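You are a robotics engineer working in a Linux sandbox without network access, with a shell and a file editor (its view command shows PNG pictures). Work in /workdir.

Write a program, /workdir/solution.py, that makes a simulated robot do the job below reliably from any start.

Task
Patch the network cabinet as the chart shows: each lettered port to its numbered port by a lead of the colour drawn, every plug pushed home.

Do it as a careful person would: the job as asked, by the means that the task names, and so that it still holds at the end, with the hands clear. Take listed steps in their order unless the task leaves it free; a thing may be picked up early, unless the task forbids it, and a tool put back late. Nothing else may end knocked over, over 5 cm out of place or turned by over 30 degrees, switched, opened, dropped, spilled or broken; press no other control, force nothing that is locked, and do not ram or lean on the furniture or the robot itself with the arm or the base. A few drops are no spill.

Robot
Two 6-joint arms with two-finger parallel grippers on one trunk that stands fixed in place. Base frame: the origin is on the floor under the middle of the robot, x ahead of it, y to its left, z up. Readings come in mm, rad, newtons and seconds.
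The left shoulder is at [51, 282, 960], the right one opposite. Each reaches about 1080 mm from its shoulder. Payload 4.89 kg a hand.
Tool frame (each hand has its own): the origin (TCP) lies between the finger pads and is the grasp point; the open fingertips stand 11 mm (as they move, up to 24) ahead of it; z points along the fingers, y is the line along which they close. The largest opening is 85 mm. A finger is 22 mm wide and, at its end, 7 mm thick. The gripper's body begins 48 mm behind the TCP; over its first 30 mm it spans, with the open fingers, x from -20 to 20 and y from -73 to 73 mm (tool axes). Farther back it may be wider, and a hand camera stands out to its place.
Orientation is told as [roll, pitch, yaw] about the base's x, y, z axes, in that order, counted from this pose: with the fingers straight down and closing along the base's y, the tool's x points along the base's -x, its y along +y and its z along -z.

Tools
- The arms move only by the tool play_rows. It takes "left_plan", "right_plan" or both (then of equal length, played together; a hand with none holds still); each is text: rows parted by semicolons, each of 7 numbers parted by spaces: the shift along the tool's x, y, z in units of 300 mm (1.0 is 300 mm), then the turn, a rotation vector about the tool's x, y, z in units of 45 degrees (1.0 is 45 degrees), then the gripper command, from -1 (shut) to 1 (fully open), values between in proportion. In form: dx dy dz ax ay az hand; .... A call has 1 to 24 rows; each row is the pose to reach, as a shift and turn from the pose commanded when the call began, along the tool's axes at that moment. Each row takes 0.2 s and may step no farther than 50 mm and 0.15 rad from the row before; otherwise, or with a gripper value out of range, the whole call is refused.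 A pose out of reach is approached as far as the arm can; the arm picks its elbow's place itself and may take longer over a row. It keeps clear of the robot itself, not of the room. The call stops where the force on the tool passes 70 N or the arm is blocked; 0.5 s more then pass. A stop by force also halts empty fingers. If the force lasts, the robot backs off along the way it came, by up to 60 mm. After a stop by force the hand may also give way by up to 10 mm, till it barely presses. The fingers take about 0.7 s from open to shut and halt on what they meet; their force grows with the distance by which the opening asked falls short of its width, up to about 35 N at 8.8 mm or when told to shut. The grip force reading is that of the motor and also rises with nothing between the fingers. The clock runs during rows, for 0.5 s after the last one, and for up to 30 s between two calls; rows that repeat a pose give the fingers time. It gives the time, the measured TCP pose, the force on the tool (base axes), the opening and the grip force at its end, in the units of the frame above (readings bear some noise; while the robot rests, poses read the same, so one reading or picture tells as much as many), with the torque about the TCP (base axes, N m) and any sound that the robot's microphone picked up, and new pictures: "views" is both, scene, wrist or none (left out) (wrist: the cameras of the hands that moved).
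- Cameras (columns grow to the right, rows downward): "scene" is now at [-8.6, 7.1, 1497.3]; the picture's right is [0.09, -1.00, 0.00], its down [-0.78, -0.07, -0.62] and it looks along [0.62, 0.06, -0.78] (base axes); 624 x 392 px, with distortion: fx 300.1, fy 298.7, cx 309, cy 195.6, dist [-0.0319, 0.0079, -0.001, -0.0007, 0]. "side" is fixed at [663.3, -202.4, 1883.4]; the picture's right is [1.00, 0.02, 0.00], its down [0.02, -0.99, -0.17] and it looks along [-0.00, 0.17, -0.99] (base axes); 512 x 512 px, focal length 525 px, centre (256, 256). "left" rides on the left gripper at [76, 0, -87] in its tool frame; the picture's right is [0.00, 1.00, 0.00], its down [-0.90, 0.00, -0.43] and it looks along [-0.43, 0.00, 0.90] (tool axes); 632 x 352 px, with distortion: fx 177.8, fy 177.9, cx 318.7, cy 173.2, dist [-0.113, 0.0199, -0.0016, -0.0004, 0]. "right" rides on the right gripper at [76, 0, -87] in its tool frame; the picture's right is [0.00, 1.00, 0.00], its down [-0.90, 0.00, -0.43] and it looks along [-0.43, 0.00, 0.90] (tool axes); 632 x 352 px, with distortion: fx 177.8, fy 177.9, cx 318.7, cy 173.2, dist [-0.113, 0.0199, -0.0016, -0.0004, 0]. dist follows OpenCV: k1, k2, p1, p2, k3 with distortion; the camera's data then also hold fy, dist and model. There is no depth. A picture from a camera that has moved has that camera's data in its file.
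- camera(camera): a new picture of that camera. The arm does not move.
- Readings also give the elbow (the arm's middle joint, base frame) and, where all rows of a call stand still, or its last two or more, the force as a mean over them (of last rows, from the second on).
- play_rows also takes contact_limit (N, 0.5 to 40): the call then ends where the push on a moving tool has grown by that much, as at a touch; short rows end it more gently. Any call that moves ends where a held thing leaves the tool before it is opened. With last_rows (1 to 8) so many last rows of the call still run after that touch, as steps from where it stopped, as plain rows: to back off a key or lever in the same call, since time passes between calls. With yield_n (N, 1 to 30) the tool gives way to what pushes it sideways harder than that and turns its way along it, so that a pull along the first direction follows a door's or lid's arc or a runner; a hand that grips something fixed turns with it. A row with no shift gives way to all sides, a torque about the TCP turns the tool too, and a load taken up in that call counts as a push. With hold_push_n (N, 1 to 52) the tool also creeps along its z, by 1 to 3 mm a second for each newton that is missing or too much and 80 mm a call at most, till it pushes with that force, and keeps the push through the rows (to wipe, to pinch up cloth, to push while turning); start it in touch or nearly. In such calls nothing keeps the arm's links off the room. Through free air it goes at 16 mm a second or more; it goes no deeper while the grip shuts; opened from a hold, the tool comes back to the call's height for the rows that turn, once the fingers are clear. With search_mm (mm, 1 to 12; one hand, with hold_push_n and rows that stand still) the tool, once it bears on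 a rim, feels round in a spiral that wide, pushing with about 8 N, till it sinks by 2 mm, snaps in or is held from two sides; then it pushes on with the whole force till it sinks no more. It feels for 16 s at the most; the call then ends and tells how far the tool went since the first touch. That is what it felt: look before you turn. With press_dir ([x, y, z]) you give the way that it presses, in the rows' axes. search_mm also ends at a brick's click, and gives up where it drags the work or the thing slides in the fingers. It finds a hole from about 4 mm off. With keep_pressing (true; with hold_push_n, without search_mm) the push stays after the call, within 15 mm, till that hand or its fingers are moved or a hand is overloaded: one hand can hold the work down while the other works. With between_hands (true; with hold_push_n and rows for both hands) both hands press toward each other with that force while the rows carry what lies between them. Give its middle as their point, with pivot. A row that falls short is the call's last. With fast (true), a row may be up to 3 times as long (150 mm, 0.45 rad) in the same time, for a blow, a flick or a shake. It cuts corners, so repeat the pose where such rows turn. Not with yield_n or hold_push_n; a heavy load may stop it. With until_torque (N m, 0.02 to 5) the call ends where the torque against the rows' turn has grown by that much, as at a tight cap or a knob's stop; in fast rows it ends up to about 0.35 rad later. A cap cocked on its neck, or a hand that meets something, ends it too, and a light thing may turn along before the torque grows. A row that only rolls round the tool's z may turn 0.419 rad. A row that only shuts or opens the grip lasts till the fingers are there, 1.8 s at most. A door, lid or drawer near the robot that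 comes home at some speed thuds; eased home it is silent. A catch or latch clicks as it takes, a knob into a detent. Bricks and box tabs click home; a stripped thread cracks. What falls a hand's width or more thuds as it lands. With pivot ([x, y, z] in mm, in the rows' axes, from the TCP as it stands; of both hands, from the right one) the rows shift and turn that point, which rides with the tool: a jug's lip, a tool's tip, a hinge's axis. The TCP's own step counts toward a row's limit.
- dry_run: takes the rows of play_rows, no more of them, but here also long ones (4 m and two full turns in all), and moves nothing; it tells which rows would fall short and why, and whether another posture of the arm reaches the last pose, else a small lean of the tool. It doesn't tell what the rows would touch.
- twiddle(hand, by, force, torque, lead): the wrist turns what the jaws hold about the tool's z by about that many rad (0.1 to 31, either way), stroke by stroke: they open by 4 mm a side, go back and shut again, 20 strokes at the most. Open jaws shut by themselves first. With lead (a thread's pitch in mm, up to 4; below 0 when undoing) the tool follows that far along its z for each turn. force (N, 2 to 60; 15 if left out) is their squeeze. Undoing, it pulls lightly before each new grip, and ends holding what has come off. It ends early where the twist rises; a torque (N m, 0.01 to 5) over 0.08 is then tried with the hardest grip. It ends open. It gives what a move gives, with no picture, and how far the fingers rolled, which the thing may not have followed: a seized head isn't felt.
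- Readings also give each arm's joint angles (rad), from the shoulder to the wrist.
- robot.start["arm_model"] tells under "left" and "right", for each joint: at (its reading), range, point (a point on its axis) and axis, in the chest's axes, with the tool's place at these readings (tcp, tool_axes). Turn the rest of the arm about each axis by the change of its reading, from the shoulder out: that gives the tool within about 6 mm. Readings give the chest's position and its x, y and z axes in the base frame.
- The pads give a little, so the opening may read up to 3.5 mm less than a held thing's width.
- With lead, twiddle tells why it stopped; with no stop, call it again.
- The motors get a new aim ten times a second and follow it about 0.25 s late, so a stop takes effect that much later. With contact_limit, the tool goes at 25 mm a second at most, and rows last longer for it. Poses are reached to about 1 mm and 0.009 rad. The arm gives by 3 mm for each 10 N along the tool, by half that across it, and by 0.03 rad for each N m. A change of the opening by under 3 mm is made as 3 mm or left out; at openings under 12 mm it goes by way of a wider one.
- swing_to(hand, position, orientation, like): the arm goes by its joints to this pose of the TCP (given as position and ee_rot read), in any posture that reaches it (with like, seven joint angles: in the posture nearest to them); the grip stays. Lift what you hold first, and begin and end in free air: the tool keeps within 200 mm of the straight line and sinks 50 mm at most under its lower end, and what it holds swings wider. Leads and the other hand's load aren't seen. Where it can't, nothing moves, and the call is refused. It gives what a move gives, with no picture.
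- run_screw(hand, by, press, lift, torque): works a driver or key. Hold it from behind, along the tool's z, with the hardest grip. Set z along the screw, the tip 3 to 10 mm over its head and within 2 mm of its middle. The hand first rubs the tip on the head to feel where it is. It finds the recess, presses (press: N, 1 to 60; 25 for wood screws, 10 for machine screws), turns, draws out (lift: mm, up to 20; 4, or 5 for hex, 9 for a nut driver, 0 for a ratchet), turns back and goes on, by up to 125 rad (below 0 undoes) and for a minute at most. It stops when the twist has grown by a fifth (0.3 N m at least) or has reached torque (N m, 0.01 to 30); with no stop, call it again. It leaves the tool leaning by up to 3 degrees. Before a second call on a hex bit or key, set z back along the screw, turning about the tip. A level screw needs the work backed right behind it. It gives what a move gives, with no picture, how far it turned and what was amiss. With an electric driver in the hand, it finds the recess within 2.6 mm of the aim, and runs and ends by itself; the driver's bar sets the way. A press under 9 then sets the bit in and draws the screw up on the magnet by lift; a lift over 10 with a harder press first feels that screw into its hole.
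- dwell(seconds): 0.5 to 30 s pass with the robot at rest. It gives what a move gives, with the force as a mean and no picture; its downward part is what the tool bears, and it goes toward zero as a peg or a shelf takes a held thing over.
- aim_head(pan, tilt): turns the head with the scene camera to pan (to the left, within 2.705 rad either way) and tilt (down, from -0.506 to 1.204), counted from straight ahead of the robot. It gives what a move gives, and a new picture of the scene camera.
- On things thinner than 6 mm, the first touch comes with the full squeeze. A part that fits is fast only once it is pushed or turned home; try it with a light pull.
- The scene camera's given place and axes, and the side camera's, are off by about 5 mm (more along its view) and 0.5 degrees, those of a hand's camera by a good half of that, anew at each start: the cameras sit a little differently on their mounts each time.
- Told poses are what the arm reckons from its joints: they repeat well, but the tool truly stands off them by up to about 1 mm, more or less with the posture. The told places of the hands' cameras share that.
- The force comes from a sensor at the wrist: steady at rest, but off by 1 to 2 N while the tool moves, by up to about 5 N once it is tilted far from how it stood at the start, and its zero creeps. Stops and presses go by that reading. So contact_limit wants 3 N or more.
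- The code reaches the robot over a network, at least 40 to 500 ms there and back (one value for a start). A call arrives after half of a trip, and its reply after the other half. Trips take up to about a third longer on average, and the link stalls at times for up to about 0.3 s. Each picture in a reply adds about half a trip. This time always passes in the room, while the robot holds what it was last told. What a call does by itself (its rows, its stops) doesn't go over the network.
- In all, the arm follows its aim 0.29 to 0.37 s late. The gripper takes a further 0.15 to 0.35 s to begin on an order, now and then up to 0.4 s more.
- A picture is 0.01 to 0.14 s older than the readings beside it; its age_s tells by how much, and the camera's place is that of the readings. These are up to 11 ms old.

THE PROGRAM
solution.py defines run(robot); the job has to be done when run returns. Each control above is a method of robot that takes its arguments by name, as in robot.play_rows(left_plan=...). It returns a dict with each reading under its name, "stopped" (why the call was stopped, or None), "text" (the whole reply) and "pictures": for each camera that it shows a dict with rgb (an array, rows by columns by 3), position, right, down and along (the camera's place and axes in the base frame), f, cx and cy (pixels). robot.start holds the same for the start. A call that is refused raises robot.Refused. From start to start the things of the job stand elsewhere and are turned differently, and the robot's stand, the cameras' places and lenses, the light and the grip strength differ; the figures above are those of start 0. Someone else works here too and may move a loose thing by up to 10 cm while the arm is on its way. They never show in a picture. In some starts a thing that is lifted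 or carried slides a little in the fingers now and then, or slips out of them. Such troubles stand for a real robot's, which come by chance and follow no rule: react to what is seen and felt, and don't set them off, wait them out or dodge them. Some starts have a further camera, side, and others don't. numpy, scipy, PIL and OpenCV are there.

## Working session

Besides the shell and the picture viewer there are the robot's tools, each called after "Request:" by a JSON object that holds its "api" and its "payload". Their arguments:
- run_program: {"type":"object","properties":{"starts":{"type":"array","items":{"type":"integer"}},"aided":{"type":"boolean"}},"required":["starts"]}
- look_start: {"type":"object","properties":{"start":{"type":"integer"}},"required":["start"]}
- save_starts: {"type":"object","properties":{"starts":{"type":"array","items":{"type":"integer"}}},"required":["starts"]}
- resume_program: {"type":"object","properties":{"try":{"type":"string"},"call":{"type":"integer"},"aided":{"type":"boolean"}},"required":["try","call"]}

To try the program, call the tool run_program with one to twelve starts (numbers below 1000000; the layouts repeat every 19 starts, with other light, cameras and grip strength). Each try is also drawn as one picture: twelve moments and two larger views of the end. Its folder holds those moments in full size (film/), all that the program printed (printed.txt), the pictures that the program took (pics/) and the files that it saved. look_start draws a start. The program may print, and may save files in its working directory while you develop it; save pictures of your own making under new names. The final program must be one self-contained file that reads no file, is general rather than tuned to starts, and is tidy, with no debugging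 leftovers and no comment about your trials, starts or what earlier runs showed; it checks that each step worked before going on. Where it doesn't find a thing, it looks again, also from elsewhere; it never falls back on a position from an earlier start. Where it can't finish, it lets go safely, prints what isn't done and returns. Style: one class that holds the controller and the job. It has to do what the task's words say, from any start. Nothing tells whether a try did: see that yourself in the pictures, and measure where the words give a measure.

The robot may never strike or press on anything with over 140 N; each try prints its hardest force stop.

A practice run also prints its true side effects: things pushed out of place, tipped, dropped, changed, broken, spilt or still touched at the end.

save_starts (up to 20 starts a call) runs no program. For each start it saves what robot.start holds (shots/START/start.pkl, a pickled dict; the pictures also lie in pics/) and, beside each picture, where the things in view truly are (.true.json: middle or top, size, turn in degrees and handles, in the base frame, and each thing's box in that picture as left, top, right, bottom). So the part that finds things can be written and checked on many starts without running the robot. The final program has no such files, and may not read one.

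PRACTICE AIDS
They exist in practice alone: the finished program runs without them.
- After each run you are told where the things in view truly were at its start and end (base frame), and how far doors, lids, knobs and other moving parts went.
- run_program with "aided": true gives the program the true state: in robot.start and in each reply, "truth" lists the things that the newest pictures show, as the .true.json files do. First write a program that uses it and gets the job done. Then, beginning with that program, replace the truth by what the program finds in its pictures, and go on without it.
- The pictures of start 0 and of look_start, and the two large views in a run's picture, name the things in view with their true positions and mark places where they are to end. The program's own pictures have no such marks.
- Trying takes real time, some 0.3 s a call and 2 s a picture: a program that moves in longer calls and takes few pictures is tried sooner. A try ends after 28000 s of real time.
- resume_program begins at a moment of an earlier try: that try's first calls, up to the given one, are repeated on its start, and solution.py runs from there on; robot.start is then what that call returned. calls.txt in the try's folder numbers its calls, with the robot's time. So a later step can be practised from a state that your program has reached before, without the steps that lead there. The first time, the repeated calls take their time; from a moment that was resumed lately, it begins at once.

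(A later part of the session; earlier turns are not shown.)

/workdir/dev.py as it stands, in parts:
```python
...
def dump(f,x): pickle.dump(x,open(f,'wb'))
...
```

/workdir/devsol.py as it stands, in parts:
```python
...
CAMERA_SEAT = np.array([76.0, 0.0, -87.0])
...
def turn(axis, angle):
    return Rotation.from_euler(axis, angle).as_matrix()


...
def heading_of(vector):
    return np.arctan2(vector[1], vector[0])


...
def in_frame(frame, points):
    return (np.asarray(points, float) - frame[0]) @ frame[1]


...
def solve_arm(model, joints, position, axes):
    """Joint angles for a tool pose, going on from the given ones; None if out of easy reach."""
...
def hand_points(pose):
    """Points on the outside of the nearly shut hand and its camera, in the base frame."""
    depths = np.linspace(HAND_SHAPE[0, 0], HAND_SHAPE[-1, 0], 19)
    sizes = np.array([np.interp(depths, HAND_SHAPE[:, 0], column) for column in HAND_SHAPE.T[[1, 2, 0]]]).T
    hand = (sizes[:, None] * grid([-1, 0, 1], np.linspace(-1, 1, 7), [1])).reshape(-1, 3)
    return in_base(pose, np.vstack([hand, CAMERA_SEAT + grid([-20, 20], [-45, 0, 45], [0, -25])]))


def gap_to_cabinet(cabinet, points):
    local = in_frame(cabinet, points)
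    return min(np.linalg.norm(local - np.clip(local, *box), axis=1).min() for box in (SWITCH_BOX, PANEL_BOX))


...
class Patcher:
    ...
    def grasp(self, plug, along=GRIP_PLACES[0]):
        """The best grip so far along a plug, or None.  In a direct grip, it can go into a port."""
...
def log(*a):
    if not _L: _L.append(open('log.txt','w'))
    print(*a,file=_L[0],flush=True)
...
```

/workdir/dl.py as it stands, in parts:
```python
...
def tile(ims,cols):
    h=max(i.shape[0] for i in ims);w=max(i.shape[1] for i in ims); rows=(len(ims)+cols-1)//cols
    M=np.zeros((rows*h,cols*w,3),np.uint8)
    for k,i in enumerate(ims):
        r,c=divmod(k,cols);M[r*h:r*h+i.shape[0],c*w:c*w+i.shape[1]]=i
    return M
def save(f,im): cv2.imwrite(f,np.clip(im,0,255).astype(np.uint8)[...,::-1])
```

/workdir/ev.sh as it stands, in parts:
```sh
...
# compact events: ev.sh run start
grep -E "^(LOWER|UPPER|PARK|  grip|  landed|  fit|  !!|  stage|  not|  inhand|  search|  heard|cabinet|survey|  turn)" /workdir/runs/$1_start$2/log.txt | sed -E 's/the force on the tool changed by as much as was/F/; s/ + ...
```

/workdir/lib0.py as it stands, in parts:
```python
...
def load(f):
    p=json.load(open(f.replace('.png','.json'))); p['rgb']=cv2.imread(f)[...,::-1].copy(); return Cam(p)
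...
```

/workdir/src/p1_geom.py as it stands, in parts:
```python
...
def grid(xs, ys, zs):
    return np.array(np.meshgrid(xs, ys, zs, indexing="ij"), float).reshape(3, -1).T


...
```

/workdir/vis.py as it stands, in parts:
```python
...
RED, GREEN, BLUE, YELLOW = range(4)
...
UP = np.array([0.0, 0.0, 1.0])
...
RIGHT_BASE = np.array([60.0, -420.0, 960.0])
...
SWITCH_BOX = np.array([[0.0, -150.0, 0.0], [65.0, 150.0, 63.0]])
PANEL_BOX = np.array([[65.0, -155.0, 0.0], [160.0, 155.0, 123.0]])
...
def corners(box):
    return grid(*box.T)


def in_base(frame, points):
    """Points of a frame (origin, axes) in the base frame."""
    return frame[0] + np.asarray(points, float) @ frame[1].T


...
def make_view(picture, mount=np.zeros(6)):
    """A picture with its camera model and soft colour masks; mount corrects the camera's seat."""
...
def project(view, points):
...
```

View /tmp/m.png

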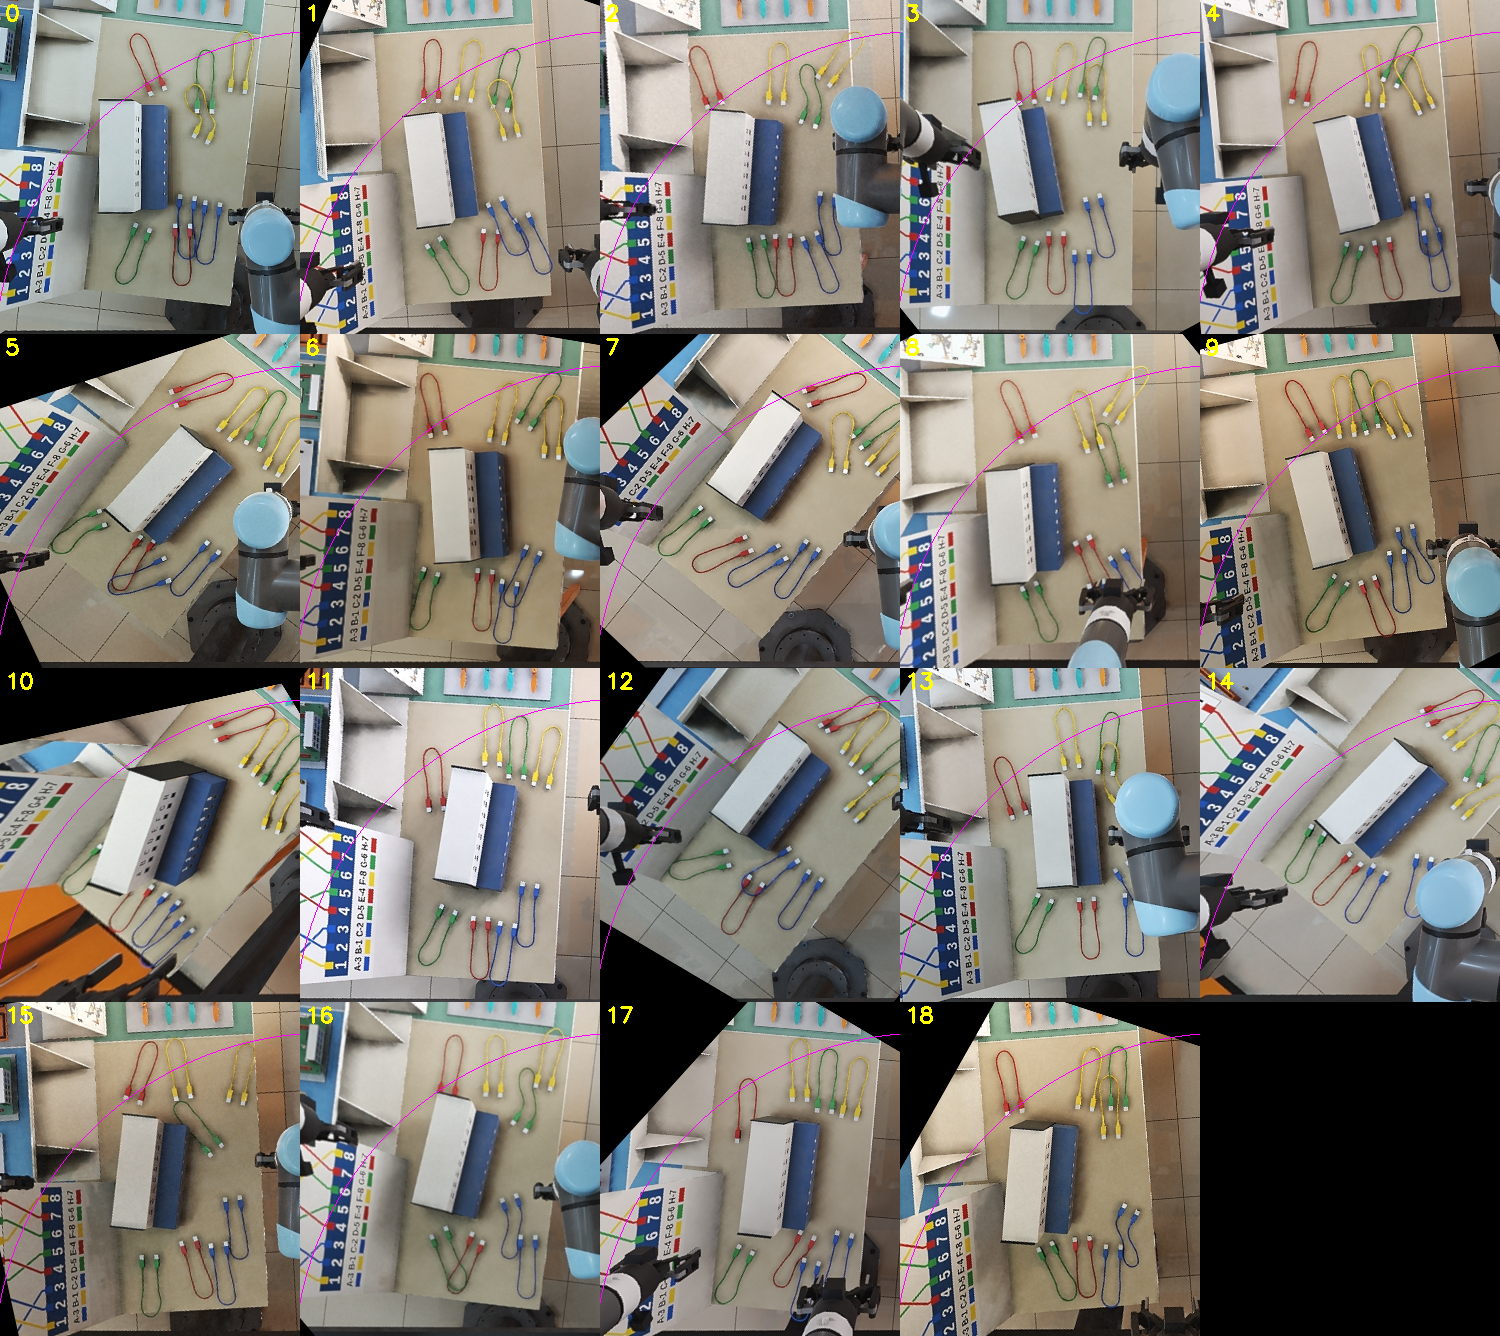

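```bash
cd /workdir && ls runs/010_start21; tail -3 runs/010_start21/calls.txt | cut -c1-400; for s in 21 23 35 37; do echo == $s; grep -n "" runs/010_start$s/log.txt | awk '/LOWER [36] red/{c++} c>=1' | grep -E "LOWER|cand|fit|!!|grip" | tail -14 | cut -d: -f2- | sed "s/the force on the tool changed by as much as was/F/; s/  */ /g" | cut -c1-150; done
```

```text
cab.pkl
calls.txt
film.png
log.txt
printed.txt
solution.py
505 1209.0 s play_rows
506 1209.1 s camera
507 1213.2 s play_rows
== 21
LOWER 6 red -1 1105.0
 cand [ 235. -207.] 1.0 side 1.0 (False, 2.03, 0.0) True
 cand [ 194. -224.] 0.93 side -1.0 (False, 1.82, 0.02) True
 fit [ 194.5 -220.2 5.2] [-0. -0.05 1.97] 0.15
 !! stop F at [ 176. -221. 67.] off [ -5. -10. 15.] 1146.4
 !! stop F at [ 176. -220. 67.] off [-13. -18. 38.] 1147.5
 grip 0.0 along -20.0 skew 0.0 [-14.2 -3.2 63.3] -0.33 False short 44.3 crowd 0.0
LOWER 6 red -1 1151.7
 cand [ 196. -222.] 1.0 side -1.0 (False, 1.82, 0.0) True
 cand [ 235. -206.] 1.0 side 1.0 (False, 2.08, 0.0) True
 fit [ 194.4 -220.1 4.4] [ 0.01 -0.02 1.97] 0.14
 !! stop F at [ 171. -210. 61.] off [ 0. -3. 8.] 1192.5
 !! stop F at [ 171. -211. 61.] off [ -2. -12. 32.] 1193.6
 grip 0.0 along 6.0 skew 0.0 [ 4.5 -0.7 61.1] -0.23 False short 34.3 crowd 0.0
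== 23
LOWER 6 red -1 1408.6
 cand [ 197. -261.] 1.0 side -1.0 (False, 1.82, 0.01) True
 cand [ 236. -278.] 1.0 side 1.0 (False, 2.08, 0.04) True
 fit [ 199.1 -259.8 5.5] [ 0.05 -0.04 1.15] 0.2
 !! stop F at [ 184. -232. 80.] off [-32. -2. 31.] 1451.5
 !! stop F at [ 184. -232. 80.] off [-45. -8. 52.] 1452.8
 grip 0.0 along -36.0 skew 0.5 [-10.7 -5.3 80.4] -0.38 False short 67.5 crowd 0.0
LOWER 6 red -1 1457.7
 cand [ 197. -260.] 1.0 side -1.0 (False, 2.33, 0.02) True
 cand [ 238. -278.] 1.0 side 1.0 (False, 2.08, 0.03) True
 fit [ 238.8 -277.9 7.6] [-0.03 0.06 1.13] 0.14
 !! stop the arm was blocked (forearm on something outsid at [ 237. -219. 92.] off [-17. -6. 47.] 1502.1
 !! stop the arm was blocked (forearm on something outsid at [ 240. -233. 90.] off [-21. -5. 64.] 1505.1
 grip 0.0 along 6.0 skew 0.5 [-25.4 8.9 91.6] -0.61 False short 61.0 crowd 0.0
== 35
 !! stop F at [ 138. -195. 49.] off [ 1. -6. 21.] 1141.9
 grip 0.0 along 19.0 skew 0.0 [19.3 0.4 43.7] 0.08 False short 21.6 crowd 0.0
LOWER 6 red -1 1146.2
 cand [ 154. -209.] 1.0 side -1.0 (False, 1.36, 0.02) True
 cand [ 198. -205.] 1.0 side 1.0 (False, 2.06, 0.0) True
 fit [ 195.9 -205.9 5. ] [-0. -0.03 1.65] 0.17
 !! stop F at [ 179. -227. 63.] off [-1. -4. 11.] 1191.3
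 !! stop F at [ 179. -228. 61.] off [ -9. -10. 31.] 1192.5
 grip 0.0 along -36.0 skew 0.0 [-35.9 -3.5 50.9] -0.27 False short 34.3 crowd 0.0
LOWER 6 red -1 1197.2
 cand [ 153. -208.] 1.0 side -1.0 (False, 1.36, 0.03) True
 cand [ 198. -204.] 1.0 side 1.0 (False, 2.06, 0.0) True
 fit [ 195.8 -206.1 5.6] [-0.01 -0.01 1.65] 0.18
 grip 0.0 along -60.0 skew 0.25 [-54.9 -14.3 7.2] -0.36 False short 0.3 crowd 0.0
== 37
 cand [ 227. -187.] 0.39 side 1.0 None True
LOWER 6 red -1 1139.7
LOWER 6 red -1 1303.4
 cand [ 182. -201.] 0.95 side -1.0 None True
 cand [ 226. -189.] 0.43 side 1.0 None True
LOWER 6 red -1 1316.0
LOWER 6 red -1 1480.0
 cand [ 182. -200.] 1.0 side -1.0 None True
LOWER 6 red -1 1492.5
 cand [ 183. -202.] 0.98 side -1.0 None True
LOWER 6 red -1 1515.2
 cand [ 183. -200.] 0.99 side -1.0 None True
 cand [ 226. -187.] 0.35 side 1.0 None True
LOWER 6 red -1 1537.8
```

```bash
cd /workdir && cat > t16.py <<'E'
from vis import *; from dl import *
R=pickle.load(open('fit.pkl','rb')); ims=[]
for s,cam in ((21,'side'),(21,'left'),(21,'scene'),(29,'side'),(34,'left'),(30,'left')):
    st=pickle.load(open(f'shots/{s%19}/start.pkl','rb')); v=make_view(st['pictures'][cam]); cab=R[s][0]
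    c=project(v,in_base(cab,[80,0,60])); k=2.2; w=110
    A=np.array([[k,0,-k*(c[0]-w)],[0,k,-k*(c[1]-w)]]); im=cv2.warpAffine(v.rgb,A,(int(2*w*k),)*2,flags=cv2.INTER_CUBIC).copy()
    for box in (SWITCH_BOX,PANEL_BOX):
        for p in project(v,in_base(cab,corners(box))): cv2.circle(im,tuple((A@[*p,1]).round().astype(int)),2,(255,0,255),-1)
    ims.append(im)
save('/tmp/m.png',tile(ims,3))
E
python3 t16.py
```

```text
(no output)
```

View /tmp/m.png

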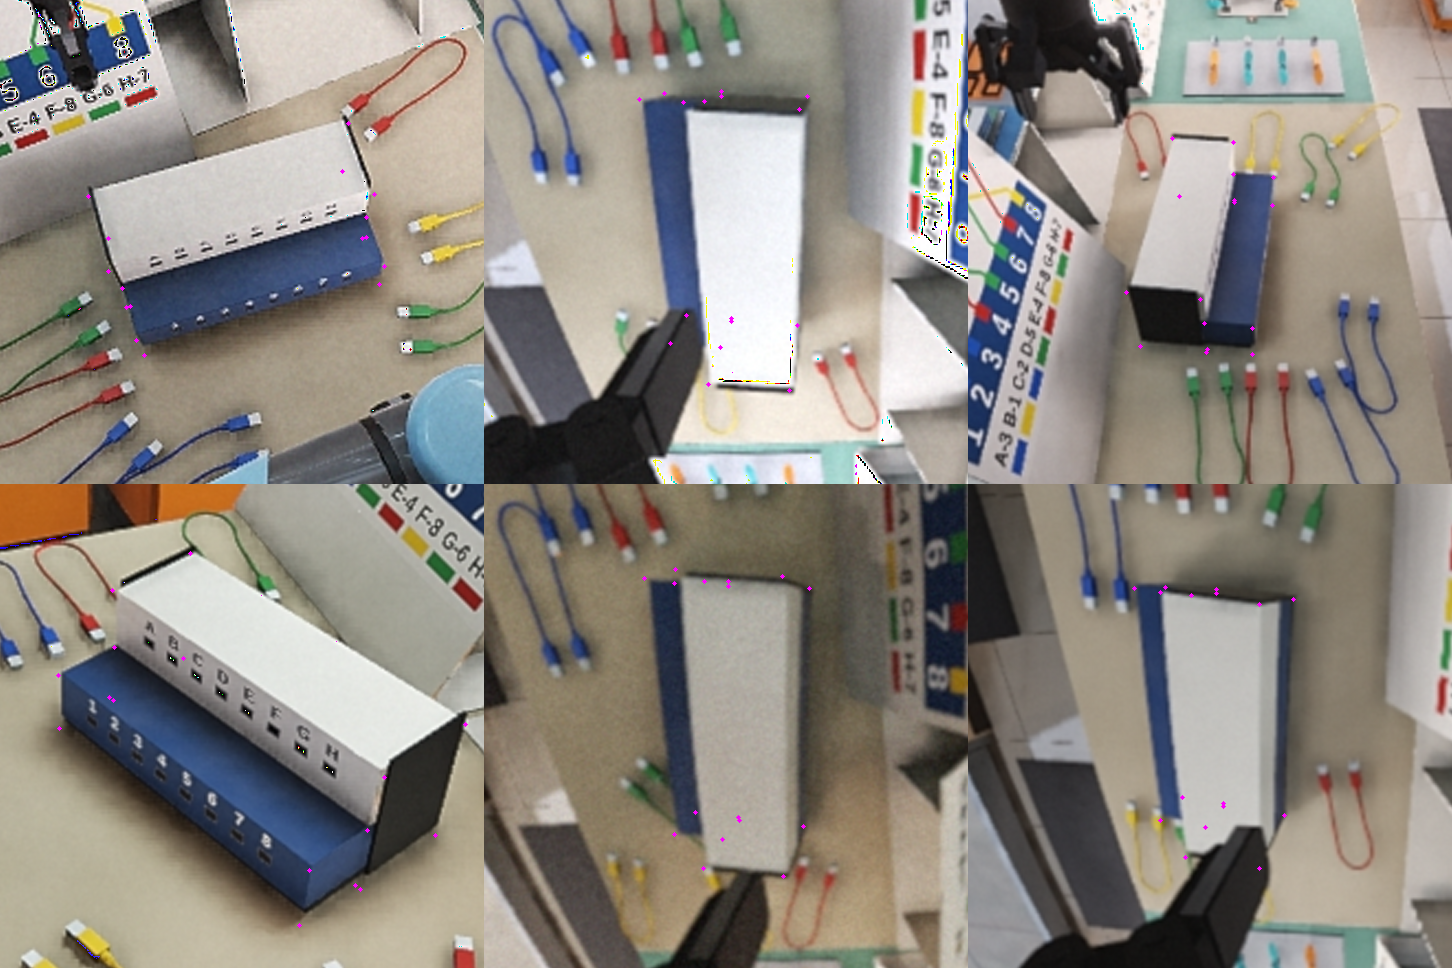

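```bash
cd /workdir && cat > t17.py <<'E'
from devsol import *; from dl import *
import devsol,re
devsol.log=lambda *a:None
def pivots(model,joints):
    place, axes, piv = np.zeros(3), np.eye(3), []
    for point, axis, change in zip(model.point, model.axis, joints - model.at):
        piv.append(place + axes @ point+model.chest)
        spin = cv2.Rodrigues(axis * change)[0]
        place, axes = place + axes @ (point - spin @ point), axes @ spin
    return np.array(piv)
for s in (20,21,22,23,28,35,34,27,36):
    st=pickle.load(open(f'shots/{s%19}/start.pkl','rb')); j=Patcher(SimpleNamespace(start=st)); j.cabinet,j.mount=pickle.load(open(f'runs/010_start{s}/cab.pkl','rb'))
    L=open(f'runs/010_start{s}/log.txt').read().split('\n')
    num=lambda t:[float(x) for x in re.findall(r'-?\d+\.?\d*',t)]
    for i,l in enumerate(L):
        if l.startswith('  fit'):
            f=num(l); k=i+1; stop=None
            if f[1]>-150 or f[0]<0: continue
            while '!!' in L[k]:
                stop=stop or num(L[k].split(' at ')[1])[:3]; k+=1
            if not L[k].startswith('  grip'): continue
            g=num(L[k]); plug=SimpleNamespace(pose=(in_base(j.cabinet,[f[0],f[1],6]),j.cabinet[1]@turn('z',f[5])))
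            gr=j.grasp(plug,g[1])
            if not gr: continue
            pose=(in_base(j.cabinet,stop),gr.pose[1]) if stop else gr.pose
            q=solve_arm(j.arm,j.arm.at,*pose)
            if q is None: print('noik'); continue
            P=pivots(j.arm,q); seg=lambda a,b:round(gap_to_cabinet(j.cabinet,np.linspace(a,b,30)))
            h=heading_of(plug.pose[1][:,0])+gr.skew; z=gr.pose[1][:,2]@turn('z',h)
            # nearest cabinet edge point to the camera seat, in tool axes
            cam=in_frame(j.cabinet,in_base(pose,CAMERA_SEAT)); near=in_frame(pose,in_base(j.cabinet,np.clip(cam,*PANEL_BOX)))
            print(s,'STOP' if stop else 'ok  ',f'a{g[1]:.0f} s{gr.skew:.2f}/{g[2]} l{np.arctan2(z[0],-z[2]):.2f} r{np.arcsin(z[1]):.1f} el{q[3]:.2f}','fore',seg(P[3],P[4]),'w1',seg(P[4],P[5]),'w2',seg(P[5],P[6]),'w3',seg(P[6],pose[0]-100*pose[1][:,2]),'hand',round(gap_to_cabinet(j.cabinet,hand_points(pose)[:-12])),'cam',round(gap_to_cabinet(j.cabinet,hand_points(pose)[-12:])),near.round())
E
python3 t17.py
```

```text
20 STOP a-4 s0.00/0.0 l-0.16 r-0.3 el0.35 fore 236 w1 154 w2 74 w3 48 hand 15 cam 100 [-43. -13. -84.]
20 ok   a-20 s0.00/0.0 l-0.24 r-0.3 el0.29 fore 212 w1 130 w2 61 w3 51 hand 11 cam 106 [ -49.  -13. -107.]
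21 ok   a-4 s0.00/0.0 l-0.00 r-0.1 el0.35 fore 245 w1 163 w2 97 w3 86 hand 42 cam 136 [-80. -29. -84.]
21 STOP a6 s0.00/0.0 l-0.24 r-0.3 el0.31 fore 196 w1 142 w2 85 w3 59 hand 23 cam 104 [-44. -30. -65.]
21 STOP a-4 s0.00/-0.25 l-0.31 r-0.3 el0.46 fore 192 w1 134 w2 82 w3 56 hand 21 cam 103 [-43. -27. -66.]
21 STOP a-20 s0.00/0.0 l-0.39 r-0.3 el0.52 fore 184 w1 121 w2 77 w3 56 hand 22 cam 104 [-46. -30. -73.]
21 STOP a6 s-0.50/-0.5 l-0.75 r0.0 el0.40 fore 63 w1 63 w2 72 w3 86 hand 17 cam 53 [ 46.  79. -43.]
21 STOP a-4 s-0.50/-0.5 l-0.75 r-0.1 el0.52 fore 61 w1 61 w2 64 w3 80 hand 11 cam 46 [ 47.  74. -47.]
21 STOP a-36 s0.00/0.0 l-0.47 r-0.3 el0.48 fore 162 w1 94 w2 63 w3 55 hand 14 cam 106 [-49. -29. -95.]
21 STOP a-20 s0.00/0.0 l-0.38 r-0.2 el0.48 fore 174 w1 126 w2 79 w3 53 hand 19 cam 102 [-43. -22. -74.]
21 STOP a6 s0.00/0.0 l-0.24 r-0.3 el0.35 fore 194 w1 140 w2 82 w3 55 hand 20 cam 100 [-41. -29. -67.]
22 ok   a-4 s0.00/0.0 l-0.23 r-0.2 el0.26 fore 238 w1 155 w2 82 w3 68 hand 7 cam 98 [-41. -55. -96.]
23 STOP a19 s0.00/0.0 l-0.68 r0.0 el0.52 fore 86 w1 86 w2 114 w3 93 hand 19 cam 54 [ 31.  74. -49.]
23 STOP a6 s0.00/0.0 l-0.60 r-0.1 el0.52 fore 91 w1 91 w2 80 w3 55 hand 0 cam 54 [  1.  51. -79.]
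23 STOP a-4 s0.50/0.5 l-0.39 r-0.3 el0.54 fore 160 w1 127 w2 85 w3 60 hand 18 cam 108 [-54.   9. -76.]
23 STOP a6 s0.50/0.5 l-0.75 r0.0 el0.63 fore 69 w1 69 w2 80 w3 83 hand 9 cam 85 [-22.  77. -78.]
23 STOP a6 s0.00/0.0 l-0.75 r-0.1 el0.46 fore 75 w1 75 w2 104 w3 83 hand 13 cam 58 [ 12.  73. -62.]
23 STOP a19 s0.50/0.5 l-0.68 r0.0 el0.48 fore 64 w1 64 w2 76 w3 82 hand 16 cam 86 [ -22.   79. -101.]
23 STOP a-36 s0.50/0.5 l-0.60 r-0.1 el0.71 fore 115 w1 99 w2 74 w3 46 hand 10 cam 96 [-40.  13. -81.]
23 STOP a6 s0.50/0.5 l-0.75 r0.0 el0.66 fore 80 w1 80 w2 88 w3 84 hand 11 cam 91 [-29.  73. -69.]
35 ok   a-4 s0.00/0.0 l-0.00 r-0.1 el0.33 fore 244 w1 160 w2 100 w3 90 hand 44 cam 136 [-85. -29. -84.]
35 STOP a-4 s0.00/0.0 l-0.08 r-0.2 el0.34 fore 203 w1 153 w2 83 w3 56 hand 21 cam 107 [-50.  -6. -74.]
35 STOP a-20 s0.00/0.0 l-0.23 r-0.1 el0.36 fore 180 w1 146 w2 79 w3 52 hand 19 cam 103 [-46.  -6. -77.]
35 STOP a6 s0.00/0.0 l-0.00 r-0.3 el0.44 fore 219 w1 155 w2 83 w3 57 hand 22 cam 107 [-50.  -6. -72.]
35 STOP a-20 s0.00/0.0 l-0.24 r-0.3 el0.43 fore 181 w1 137 w2 84 w3 56 hand 17 cam 106 [-49.   1. -71.]
35 STOP a-36 s0.00/0.0 l-0.30 r-0.1 el0.42 fore 171 w1 134 w2 77 w3 54 hand 20 cam 108 [-52.  -6. -85.]
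35 STOP a19 s0.00/0.0 l0.08 r-0.3 el0.36 fore 222 w1 157 w2 81 w3 54 hand 19 cam 103 [-47.  -7. -72.]
35 STOP a-36 s0.00/0.0 l-0.31 r-0.3 el0.47 fore 168 w1 122 w2 77 w3 55 hand 14 cam 108 [-52.   3. -83.]
35 ok   a-60 s0.25/0.25 l-0.47 r-0.3 el0.36 fore 143 w1 69 w2 46 w3 62 hand 15 cam 115 [ -57.  -32. -124.]
36 ok   a-4 s0.00/0.0 l-0.00 r0.0 el0.49 fore 224 w1 152 w2 94 w3 86 hand 41 cam 135 [-83. -23. -87.]
```

```bash
cd /workdir && python3 - <<'E'
s=open('t17.py').read()
s=s.replace("'fore',seg(P[3],P[4]),'w1',seg(P[4],P[5]),'w2',seg(P[5],P[6])","L[i+1][10:45] if stop else '','z1',round(P[4][2]-742),'w1x',seg(P[4]-0.4*(P[5]-P[4]),P[5]),'w2x',seg(P[5]-.5*(P[6]-P[5]),P[6])").replace(",near.round())",",sorted([(round(np.hypot(*e[:2])),*e.round().tolist()) for e in in_frame(pose,in_base(j.cabinet,np.vstack([grid(np.linspace(65,160,40),[-155],[123]),grid([160],np.linspace(-155,0,40),[123])])))])[0])")
s=s.replace(",'w3',seg(P[6],pose[0]-100*pose[1][:,2])","").replace("/{g[2]}","")
open('t17b.py','w').write(s)
E
python3 t17b.py | sed 's/the force on the tool changed by as/F/; s/the arm was blocked//'
```

```text
20 STOP a-4 s0.00 l-0.16 r-0.3 el0.35 F z1 248 w1x 154 w2x 74 hand 15 cam 100 (45, -43.0, -13.0, -84.0)
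20 ok   a-20 s0.00 l-0.24 r-0.3 el0.29  z1 222 w1x 130 w2x 61 hand 11 cam 106 (51, -49.0, -13.0, -107.0)
21 ok   a-4 s0.00 l-0.00 r-0.1 el0.35  z1 263 w1x 163 w2x 97 hand 42 cam 136 (85, -80.0, -30.0, -95.0)
21 STOP a6 s0.00 l-0.24 r-0.3 el0.31 F z1 263 w1x 142 w2x 85 hand 23 cam 104 (52, -51.0, -10.0, -73.0)
21 STOP a-4 s0.00 l-0.31 r-0.3 el0.46 F z1 255 w1x 134 w2x 82 hand 21 cam 103 (49, -48.0, -12.0, -72.0)
21 STOP a-20 s0.00 l-0.39 r-0.3 el0.52 F z1 240 w1x 121 w2x 77 hand 22 cam 104 (53, -53.0, -7.0, -84.0)
21 STOP a6 s-0.50 l-0.75 r0.0 el0.40  (forearm on som z1 187 w1x 63 w2x 72 hand 17 cam 53 (85, -0.0, 85.0, -87.0)
21 STOP a-4 s-0.50 l-0.75 r-0.1 el0.52  (forearm on som z1 184 w1x 61 w2x 64 hand 11 cam 46 (79, 4.0, 79.0, -88.0)
21 STOP a-36 s0.00 l-0.47 r-0.3 el0.48 F z1 214 w1x 94 w2x 63 hand 14 cam 106 (55, -55.0, -6.0, -106.0)
21 STOP a-20 s0.00 l-0.38 r-0.2 el0.48 F z1 249 w1x 126 w2x 79 hand 19 cam 102 (48, -47.0, -11.0, -77.0)
21 STOP a6 s0.00 l-0.24 r-0.3 el0.35 F z1 261 w1x 140 w2x 82 hand 20 cam 100 (49, -49.0, -8.0, -75.0)
22 ok   a-4 s0.00 l-0.23 r-0.2 el0.26  z1 233 w1x 155 w2x 82 hand 7 cam 98 (68, -41.0, -55.0, -96.0)
23 STOP a19 s0.00 l-0.68 r0.0 el0.52  (forearm on som z1 209 w1x 86 w2x 114 hand 19 cam 54 (81, 28.0, 76.0, -52.0)
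23 STOP a6 s0.00 l-0.60 r-0.1 el0.52 F z1 214 w1x 91 w2x 80 hand 0 cam 54 (51, 1.0, 51.0, -79.0)
23 STOP a-4 s0.50 l-0.39 r-0.3 el0.54 F z1 250 w1x 127 w2x 85 hand 18 cam 108 (54, -54.0, 6.0, -75.0)
23 STOP a6 s0.50 l-0.75 r0.0 el0.63  (forearm on som z1 193 w1x 69 w2x 77 hand 9 cam 85 (80, -22.0, 77.0, -78.0)
23 STOP a6 s0.00 l-0.75 r-0.1 el0.46 ; the commanded  z1 198 w1x 75 w2x 104 hand 13 cam 58 (74, 12.0, 73.0, -62.0)
23 STOP a19 s0.50 l-0.68 r0.0 el0.48  (forearm on som z1 187 w1x 64 w2x 75 hand 16 cam 86 (82, -25.0, 78.0, -104.0)
23 STOP a-36 s0.50 l-0.60 r-0.1 el0.71 F z1 222 w1x 99 w2x 74 hand 10 cam 96 (42, -40.0, 13.0, -81.0)
23 STOP a6 s0.50 l-0.75 r0.0 el0.66  (forearm on som z1 204 w1x 80 w2x 86 hand 11 cam 91 (79, -29.0, 73.0, -69.0)
35 ok   a-4 s0.00 l-0.00 r-0.1 el0.33  z1 263 w1x 160 w2x 100 hand 44 cam 136 (90, -86.0, -28.0, -95.0)
35 STOP a-4 s0.00 l-0.08 r-0.2 el0.34 F z1 273 w1x 153 w2x 83 hand 21 cam 107 (51, -51.0, -2.0, -75.0)
35 STOP a-20 s0.00 l-0.23 r-0.1 el0.36 F z1 269 w1x 146 w2x 79 hand 19 cam 103 (46, -46.0, -3.0, -77.0)
35 STOP a6 s0.00 l-0.00 r-0.3 el0.44 F z1 268 w1x 155 w2x 83 hand 22 cam 107 (51, -51.0, -4.0, -73.0)
35 STOP a-20 s0.00 l-0.24 r-0.3 el0.43 F z1 259 w1x 137 w2x 84 hand 17 cam 106 (49, -49.0, -2.0, -70.0)
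35 STOP a-36 s0.00 l-0.30 r-0.1 el0.42 F z1 257 w1x 134 w2x 77 hand 20 cam 108 (52, -52.0, -5.0, -85.0)
35 STOP a19 s0.00 l0.08 r-0.3 el0.36 F z1 271 w1x 157 w2x 81 hand 19 cam 103 (47, -47.0, -8.0, -72.0)
35 STOP a-36 s0.00 l-0.31 r-0.3 el0.47 F z1 243 w1x 122 w2x 77 hand 14 cam 108 (52, -52.0, -5.0, -80.0)
35 ok   a-60 s0.25 l-0.47 r-0.3 el0.36  z1 188 w1x 69 w2x 46 hand 15 cam 115 (62, -62.0, -8.0, -135.0)
36 ok   a-4 s0.00 l-0.00 r0.0 el0.49  z1 267 w1x 152 w2x 94 hand 41 cam 135 (86, -83.0, -23.0, -98.0)
```

```bash
cd /workdir
cat > t18.py <<'E'
from vis import *; from dl import *
F=pickle.load(open('far.pkl','rb'))
SH=np.array([(-140, 42, 42), (-100, 42, 45), (-80, 42, 66), (-70,40,66), (-60,22,62),(-48, 20, 55), (-30, 15, 46),(-12, 11, 31), (5, 11, 23), (22, 11, 19)],float)
def wrists(tcp,z):
    W=tcp-142*z; d=W-RIGHT_BASE; phi=np.arctan2(d[...,1],d[...,0])-np.arcsin(133/np.hypot(d[...,0],d[...,1]))
    n=np.stack([-np.sin(phi),np.cos(phi),0*phi],-1); a=np.cross(z,n); a/=np.linalg.norm(a,axis=-1,keepdims=True)
    P5=W-100*a; return W,P5,P5-127*n,np.linalg.norm(P5-133*n-RIGHT_BASE,axis=-1)
def gap(cab,pts):
    l=in_frame(cab,pts); return np.minimum(*[np.linalg.norm(l-np.clip(l,*b),axis=-1) for b in (SWITCH_BOX,PANEL_BOX)])
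dep=np.linspace(-80,22,15); sz=np.array([np.interp(dep,SH[:,0],c) for c in SH.T[[1,2,0]]]).T; sz[:,0]=np.minimum(sz[:,0],20)
HP=(sz[:,None]*grid([-1,1],np.linspace(-1,1,7),[1])).reshape(-1,3)
def options(cab,tip,maxd=813):
    G=grid(np.arange(0,0.85,0.025),np.arange(-np.pi,np.pi,0.1),[0]); t,az=G[:,0],G[:,1]
    z=np.c_[np.sin(t)*np.cos(az),np.sin(t)*np.sin(az),-np.cos(t)]
    tcp=tip+UP*(11*np.sin(t))[:,None]-24*z
    W,P5,P4,d=wrists(tcp,z); u=np.linspace(0,1,8)[:,None,None]
    g=np.min([gap(cab,a+(b-a)*u).min(0) for a,b in ((W,P5),(P5,P4+.3*(P4-P5)))],0)-42
    ok=(d<maxd)&(g>3); return t[ok],az[ok],z[ok],tcp[ok],g[ok]
ring=np.array([[40*np.cos(a),40*np.sin(a),d] for a in np.arange(0,6.28,.3) for d in np.linspace(-150,-73,8)])
ALLP=np.vstack([HP,ring,CAMERA_SEAT + grid([-20, 20], [-45, 0, 45], [0, -25])])
if __name__=='__main__':
  for s,(cab,P) in F.items():
    P=sorted(P,key=lambda p:in_frame(cab,p[0])[0]); out=f'{s:2d} {in_frame(cab,P[0][0])[:2].round()}'
    for along in (-4,-20,-40,-60):
        p=P[0]; tip=in_base(p,[along,0,-5]); h=heading_of(p[1][:,0]); best=[]
        for t,az,z,tcp,g in zip(*options(cab,tip)):
            for sk in np.arange(-1.5,1.6,.25):
                x=-np.array([np.cos(h+sk),np.sin(h+sk),0]); y=np.cross(z,x); y/=np.linalg.norm(y); A=np.c_[np.cross(y,z),y,z]
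                gg=gap(cab,tcp+ALLP@A.T).min()
                if gg>4: best.append((abs(np.arcsin(y[2])),abs(sk),t))
        b=np.array(best).reshape(-1,3)
        out+=f' |{along}: '+' '.join(f'{b[b[:,1]<=k+.01,0].min():.2f}' if (b[:,1]<=k+.01).any() else '  - ' for k in (0,.5,1.0))
    print(out,flush=True)
E
echo "min roll for skew<=0,.5,1"; time python3 t18.py
```

```text
min roll for skew<=0,.5,1
 0 [  25. -220.] |-4: 0.11 0.09 0.04 |-20:   -    -    -  |-40:   -    -    -  |-60:   -    -    - 
 1 [  69. -213.] |-4:   -    -    -  |-20:   -    -    -  |-40:   -    -    -  |-60:   -    -    - 
 2 [ 207. -223.] |-4:   -    -    -  |-20:   -    -    -  |-40:   -    -    -  |-60:   -    -    - 
 3 [  28. -215.] |-4: 0.49 0.34 0.34 |-20:   -    -    -  |-40:   -    -    -  |-60:   -    -    - 
 4 [ 211. -258.] |-4:   -    -    -  |-20:   -    -    -  |-40:   -    -    -  |-60:   -    -    - 
 5 [ 248. -190.] |-4:   -    -    -  |-20:   -    -    -  |-40: 0.50 0.20 0.01 |-60: 0.44 0.20 0.01
 6 [ 181. -244.] |-4:   -    -    -  |-20:   -    -    -  |-40:   -    -    -  |-60:   -    -    - 
 7 [  87. -234.] |-4: 0.14 0.01 0.00 |-20: 0.14 0.01 0.00 |-40: 0.14 0.01 0.00 |-60: 0.14 0.01 0.00
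 8 [  72. -257.] |-4:   -    -    -  |-20:   -    -    -  |-40:   -    -    -  |-60:   -    -    - 
 9 [  76. -238.] |-4:   -    -    -  |-20:   -    -    -  |-40:   -    -    -  |-60:   -    -    - 
10 [  59. -256.] |-4: 0.08 0.00 0.00 |-20: 0.08 0.00 0.00 |-40: 0.08 0.00 0.00 |-60: 0.09 0.00 0.00
11 [225. -90.] |-4: 0.04 0.00 0.00 |-20: 0.03 0.00 0.00 |-40: 0.01 0.00 0.00 |-60:   -    -    - 
12 [  69. -254.] |-4: 0.19 0.02 0.00 |-20: 0.19 0.03 0.00 |-40: 0.21 0.01 0.00 |-60: 0.21 0.01 0.00
13 [ 214. -100.] |-4: 0.20 0.07 0.00 |-20:   -    -    -  |-40:   -    -    -  |-60:   -    -    - 
14 [ 172. -259.] |-4: 0.35 0.13 0.01 |-20: 0.35 0.16 0.01 |-40: 0.37 0.20 0.01 |-60: 0.38 0.23 0.01
15 [ 150. -226.] |-4:   -    -    -  |-20:   -    -    -  |-40:   -    -    -  |-60:   -    -    - 
16 [ 156. -215.] |-4:   -    -    -  |-20:   -    -    -  |-40:   -    -    -  |-60:   -    -    - 
17 [237. -96.] |-4: 0.00 0.00 0.00 |-20: 0.00 0.00 0.00 |-40:   -    -    -  |-60:   -    -    - 
18 [ 186. -202.] |-4:   -    -    -  |-20:   -    -    -  |-40:   -    -    -  |-60:   -    -    - 
real	0m9.591s
user	0m9.603s
sys	0m0.147s
```

```bash
cd /workdir && sed -i 's/W=tcp-142\*z/W=tcp-242*z/; s/np.linspace(-150,-73,8)/np.linspace(-200,-73,12)/' t18.py && echo "min roll for skew<=0,.5,1"; time python3 t18.py
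```

```text
min roll for skew<=0,.5,1
 0 [  25. -220.] |-4: 0.05 0.00 0.00 |-20: 0.00 0.00 0.00 |-40: 0.00 0.00 0.00 |-60: 0.01 0.01 0.01
 1 [  69. -213.] |-4: 0.21 0.18 0.18 |-20: 0.18 0.02 0.02 |-40: 0.12 0.00 0.00 |-60: 0.10 0.00 0.00
 2 [ 207. -223.] |-4: 0.24 0.05 0.02 |-20: 0.20 0.00 0.00 |-40: 0.19 0.01 0.01 |-60:   -    -    - 
 3 [  28. -215.] |-4: 0.03 0.03 0.01 |-20: 0.01 0.01 0.01 |-40: 0.01 0.01 0.01 |-60: 0.01 0.01 0.01
 4 [ 211. -258.] |-4: 0.23 0.02 0.01 |-20: 0.33 0.02 0.01 |-40:   -    -    -  |-60:   -    -    - 
 5 [ 248. -190.] |-4: 0.22 0.02 0.00 |-20: 0.22 0.02 0.00 |-40: 0.22 0.02 0.00 |-60: 0.21 0.02 0.00
 6 [ 181. -244.] |-4: 0.00 0.00 0.00 |-20: 0.01 0.01 0.01 |-40: 0.01 0.01 0.01 |-60: 0.01 0.01 0.01
 7 [  87. -234.] |-4: 0.08 0.00 0.00 |-20: 0.08 0.00 0.00 |-40: 0.08 0.00 0.00 |-60: 0.08 0.00 0.00
 8 [  72. -257.] |-4: 0.00 0.00 0.00 |-20: 0.00 0.00 0.00 |-40: 0.01 0.01 0.01 |-60: 0.01 0.01 0.01
 9 [  76. -238.] |-4: 0.16 0.14 0.01 |-20: 0.13 0.01 0.01 |-40: 0.18 0.01 0.01 |-60: 0.25 0.02 0.02
10 [  59. -256.] |-4: 0.04 0.00 0.00 |-20: 0.05 0.00 0.00 |-40: 0.05 0.00 0.00 |-60: 0.05 0.00 0.00
11 [225. -90.] |-4: 0.06 0.00 0.00 |-20: 0.04 0.00 0.00 |-40: 0.01 0.00 0.00 |-60: 0.00 0.00 0.00
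12 [  69. -254.] |-4: 0.10 0.00 0.00 |-20: 0.10 0.00 0.00 |-40: 0.10 0.00 0.00 |-60: 0.11 0.01 0.00
13 [ 214. -100.] |-4: 0.21 0.06 0.00 |-20: 0.17 0.01 0.00 |-40: 0.13 0.00 0.00 |-60: 0.09 0.00 0.00
14 [ 172. -259.] |-4: 0.17 0.01 0.00 |-20: 0.17 0.01 0.00 |-40: 0.18 0.01 0.00 |-60: 0.18 0.01 0.00
15 [ 150. -226.] |-4: 0.14 0.03 0.00 |-20: 0.11 0.00 0.00 |-40: 0.11 0.00 0.00 |-60: 0.13 0.00 0.00
16 [ 156. -215.] |-4: 0.10 0.01 0.00 |-20: 0.07 0.00 0.00 |-40: 0.01 0.01 0.01 |-60: 0.02 0.01 0.01
17 [237. -96.] |-4: 0.00 0.00 0.00 |-20: 0.00 0.00 0.00 |-40: 0.00 0.00 0.00 |-60: 0.01 0.00 0.00
18 [ 186. -202.] |-4: 0.48 0.37 0.37 |-20: 0.34 0.17 0.11 |-40: 0.33 0.10 0.02 |-60: 0.29 0.01 0.01
real	0m40.691s
user	0m40.689s
sys	0m0.124s
```

```bash
cd /workdir && python3 - <<'E'
from vis import *; import pickle
F=pickle.load(open('far.pkl','rb')); R=pickle.load(open('fit.pkl','rb')); ALL=pickle.load(open('plugs.pkl','rb'))
for s in R:
    cab=R[s][0]; old=[in_frame(F[s%19][0],p[0]) for p in F[s%19][1]]
    P=[p.pose for p in ALL[s] if p.colour==RED and min(np.linalg.norm(in_frame(cab,p.pose[0])-o) for o in old)<50]
    print(s%19,[in_frame(cab,p[0])[:2].round() for p in P],[o[:2].round() for o in old])
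    F[s%19]=(cab,P)
for s,L in {21:[(194.5,-220.2,1.97),(235,-204,1.97)],23:[(199,-260,1.15),(238.8,-278,1.13)],35:[(152,-209,1.65),(196,-206,1.65)],37:[(183,-201,1.85),(226,-189,1.85)]}.items():
    cab=pickle.load(open(f'runs/010_start{s}/cab.pkl','rb'))[0]
    F[s%19]=(cab,[(in_base(cab,[x,y,6]),cab[1]@turn('z',h)) for x,y,h in L])
pickle.dump(F,open('far.pkl','wb'))
E
sed -i 's/40\*np.cos(a),40\*np.sin(a)/51*np.cos(a),51*np.sin(a)/; s/-200,-73,12/-200,-70,12/' t18.py && python3 t18.py
```

```text
1 [array([  76., -215.]), array([ 119., -223.])] [array([ 113., -221.]), array([  69., -213.])]
2 [array([ 194., -221.]), array([ 235., -204.])] [array([ 207., -223.]), array([ 248., -206.])]
3 [array([  29., -216.]), array([  73., -218.])] [array([  72., -219.]), array([  28., -215.])]
5 [array([ 243., -190.]), array([ 283., -211.])] [array([ 289., -207.]), array([ 248., -190.])]
7 [array([  81., -228.]), array([ 117., -255.])] [array([ 123., -260.]), array([  87., -234.])]
9 [array([  77., -238.]), array([ 119., -228.])] [array([ 118., -228.]), array([  76., -238.])]
10 [array([  56., -261.]), array([  85., -294.])] [array([  86., -291.]), array([  59., -256.])]
11 [array([260., -76.])] [array([267., -78.]), array([225., -90.])]
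12 [array([  72., -255.]), array([ 100., -259.])] [array([  69., -254.]), array([  99., -256.])]
13 [array([259., -90.])] [array([257., -89.]), array([ 214., -100.])]
14 [array([ 162., -250.]), array([ 202., -268.])] [array([ 213., -277.]), array([ 172., -259.])]
15 [array([ 156., -227.]), array([ 197., -237.])] [array([ 193., -236.]), array([ 150., -226.])]
 0 [  25. -220.] |-4: 0.05 0.00 0.00 |-20: 0.00 0.00 0.00 |-40: 0.00 0.00 0.00 |-60: 0.01 0.01 0.01
 1 [  76. -215.] |-4: 0.39 0.31 0.25 |-20: 0.31 0.17 0.11 |-40: 0.27 0.07 0.00 |-60: 0.25 0.02 0.00
 2 [ 195. -220.] |-4: 0.37 0.20 0.20 |-20: 0.33 0.11 0.01 |-40: 0.30 0.01 0.01 |-60: 0.55 0.20 0.02
 3 [  29. -216.] |-4: 0.09 0.03 0.01 |-20: 0.04 0.01 0.01 |-40: 0.05 0.01 0.01 |-60: 0.06 0.01 0.01
 4 [ 199. -260.] |-4: 0.17 0.01 0.01 |-20: 0.41 0.08 0.02 |-40: 0.43 0.16 0.01 |-60:   -    -    - 
 5 [ 243. -190.] |-4: 0.22 0.02 0.00 |-20: 0.22 0.02 0.00 |-40: 0.21 0.02 0.00 |-60: 0.21 0.02 0.00
 6 [ 181. -244.] |-4: 0.00 0.00 0.00 |-20: 0.01 0.01 0.01 |-40: 0.01 0.01 0.01 |-60: 0.01 0.01 0.01
 7 [  81. -228.] |-4: 0.07 0.00 0.00 |-20: 0.07 0.00 0.00 |-40: 0.07 0.00 0.00 |-60: 0.08 0.00 0.00
 8 [  72. -257.] |-4: 0.00 0.00 0.00 |-20: 0.00 0.00 0.00 |-40: 0.01 0.01 0.01 |-60: 0.01 0.01 0.01
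 9 [  77. -238.] |-4: 0.27 0.21 0.01 |-20: 0.27 0.10 0.01 |-40: 0.26 0.03 0.03 |-60:   -    -    - 
10 [  56. -261.] |-4: 0.04 0.00 0.00 |-20: 0.04 0.00 0.00 |-40: 0.04 0.00 0.00 |-60: 0.05 0.00 0.00
11 [260. -76.] |-4: 0.00 0.00 0.00 |-20: 0.00 0.00 0.00 |-40: 0.00 0.00 0.00 |-60: 0.01 0.00 0.00
12 [  72. -255.] |-4: 0.11 0.01 0.00 |-20: 0.11 0.01 0.00 |-40: 0.11 0.01 0.00 |-60: 0.11 0.01 0.00
13 [259. -90.] |-4: 0.00 0.00 0.00 |-20: 0.00 0.00 0.00 |-40: 0.00 0.00 0.00 |-60: 0.00 0.00 0.00
14 [ 162. -250.] |-4: 0.16 0.02 0.00 |-20: 0.17 0.01 0.00 |-40: 0.17 0.01 0.00 |-60: 0.17 0.01 0.00
15 [ 156. -227.] |-4: 0.26 0.18 0.06 |-20: 0.20 0.06 0.00 |-40: 0.20 0.00 0.00 |-60: 0.17 0.00 0.00
16 [ 152. -209.] |-4: 0.25 0.20 0.15 |-20: 0.16 0.07 0.01 |-40: 0.12 0.00 0.00 |-60: 0.09 0.00 0.00
17 [237. -96.] |-4: 0.00 0.00 0.00 |-20: 0.00 0.00 0.00 |-40: 0.00 0.00 0.00 |-60: 0.01 0.00 0.00
18 [ 183. -201.] |-4: 0.75 0.65 0.53 |-20: 0.51 0.36 0.36 |-40: 0.51 0.22 0.14 |-60: 0.48 0.20 0.01
```

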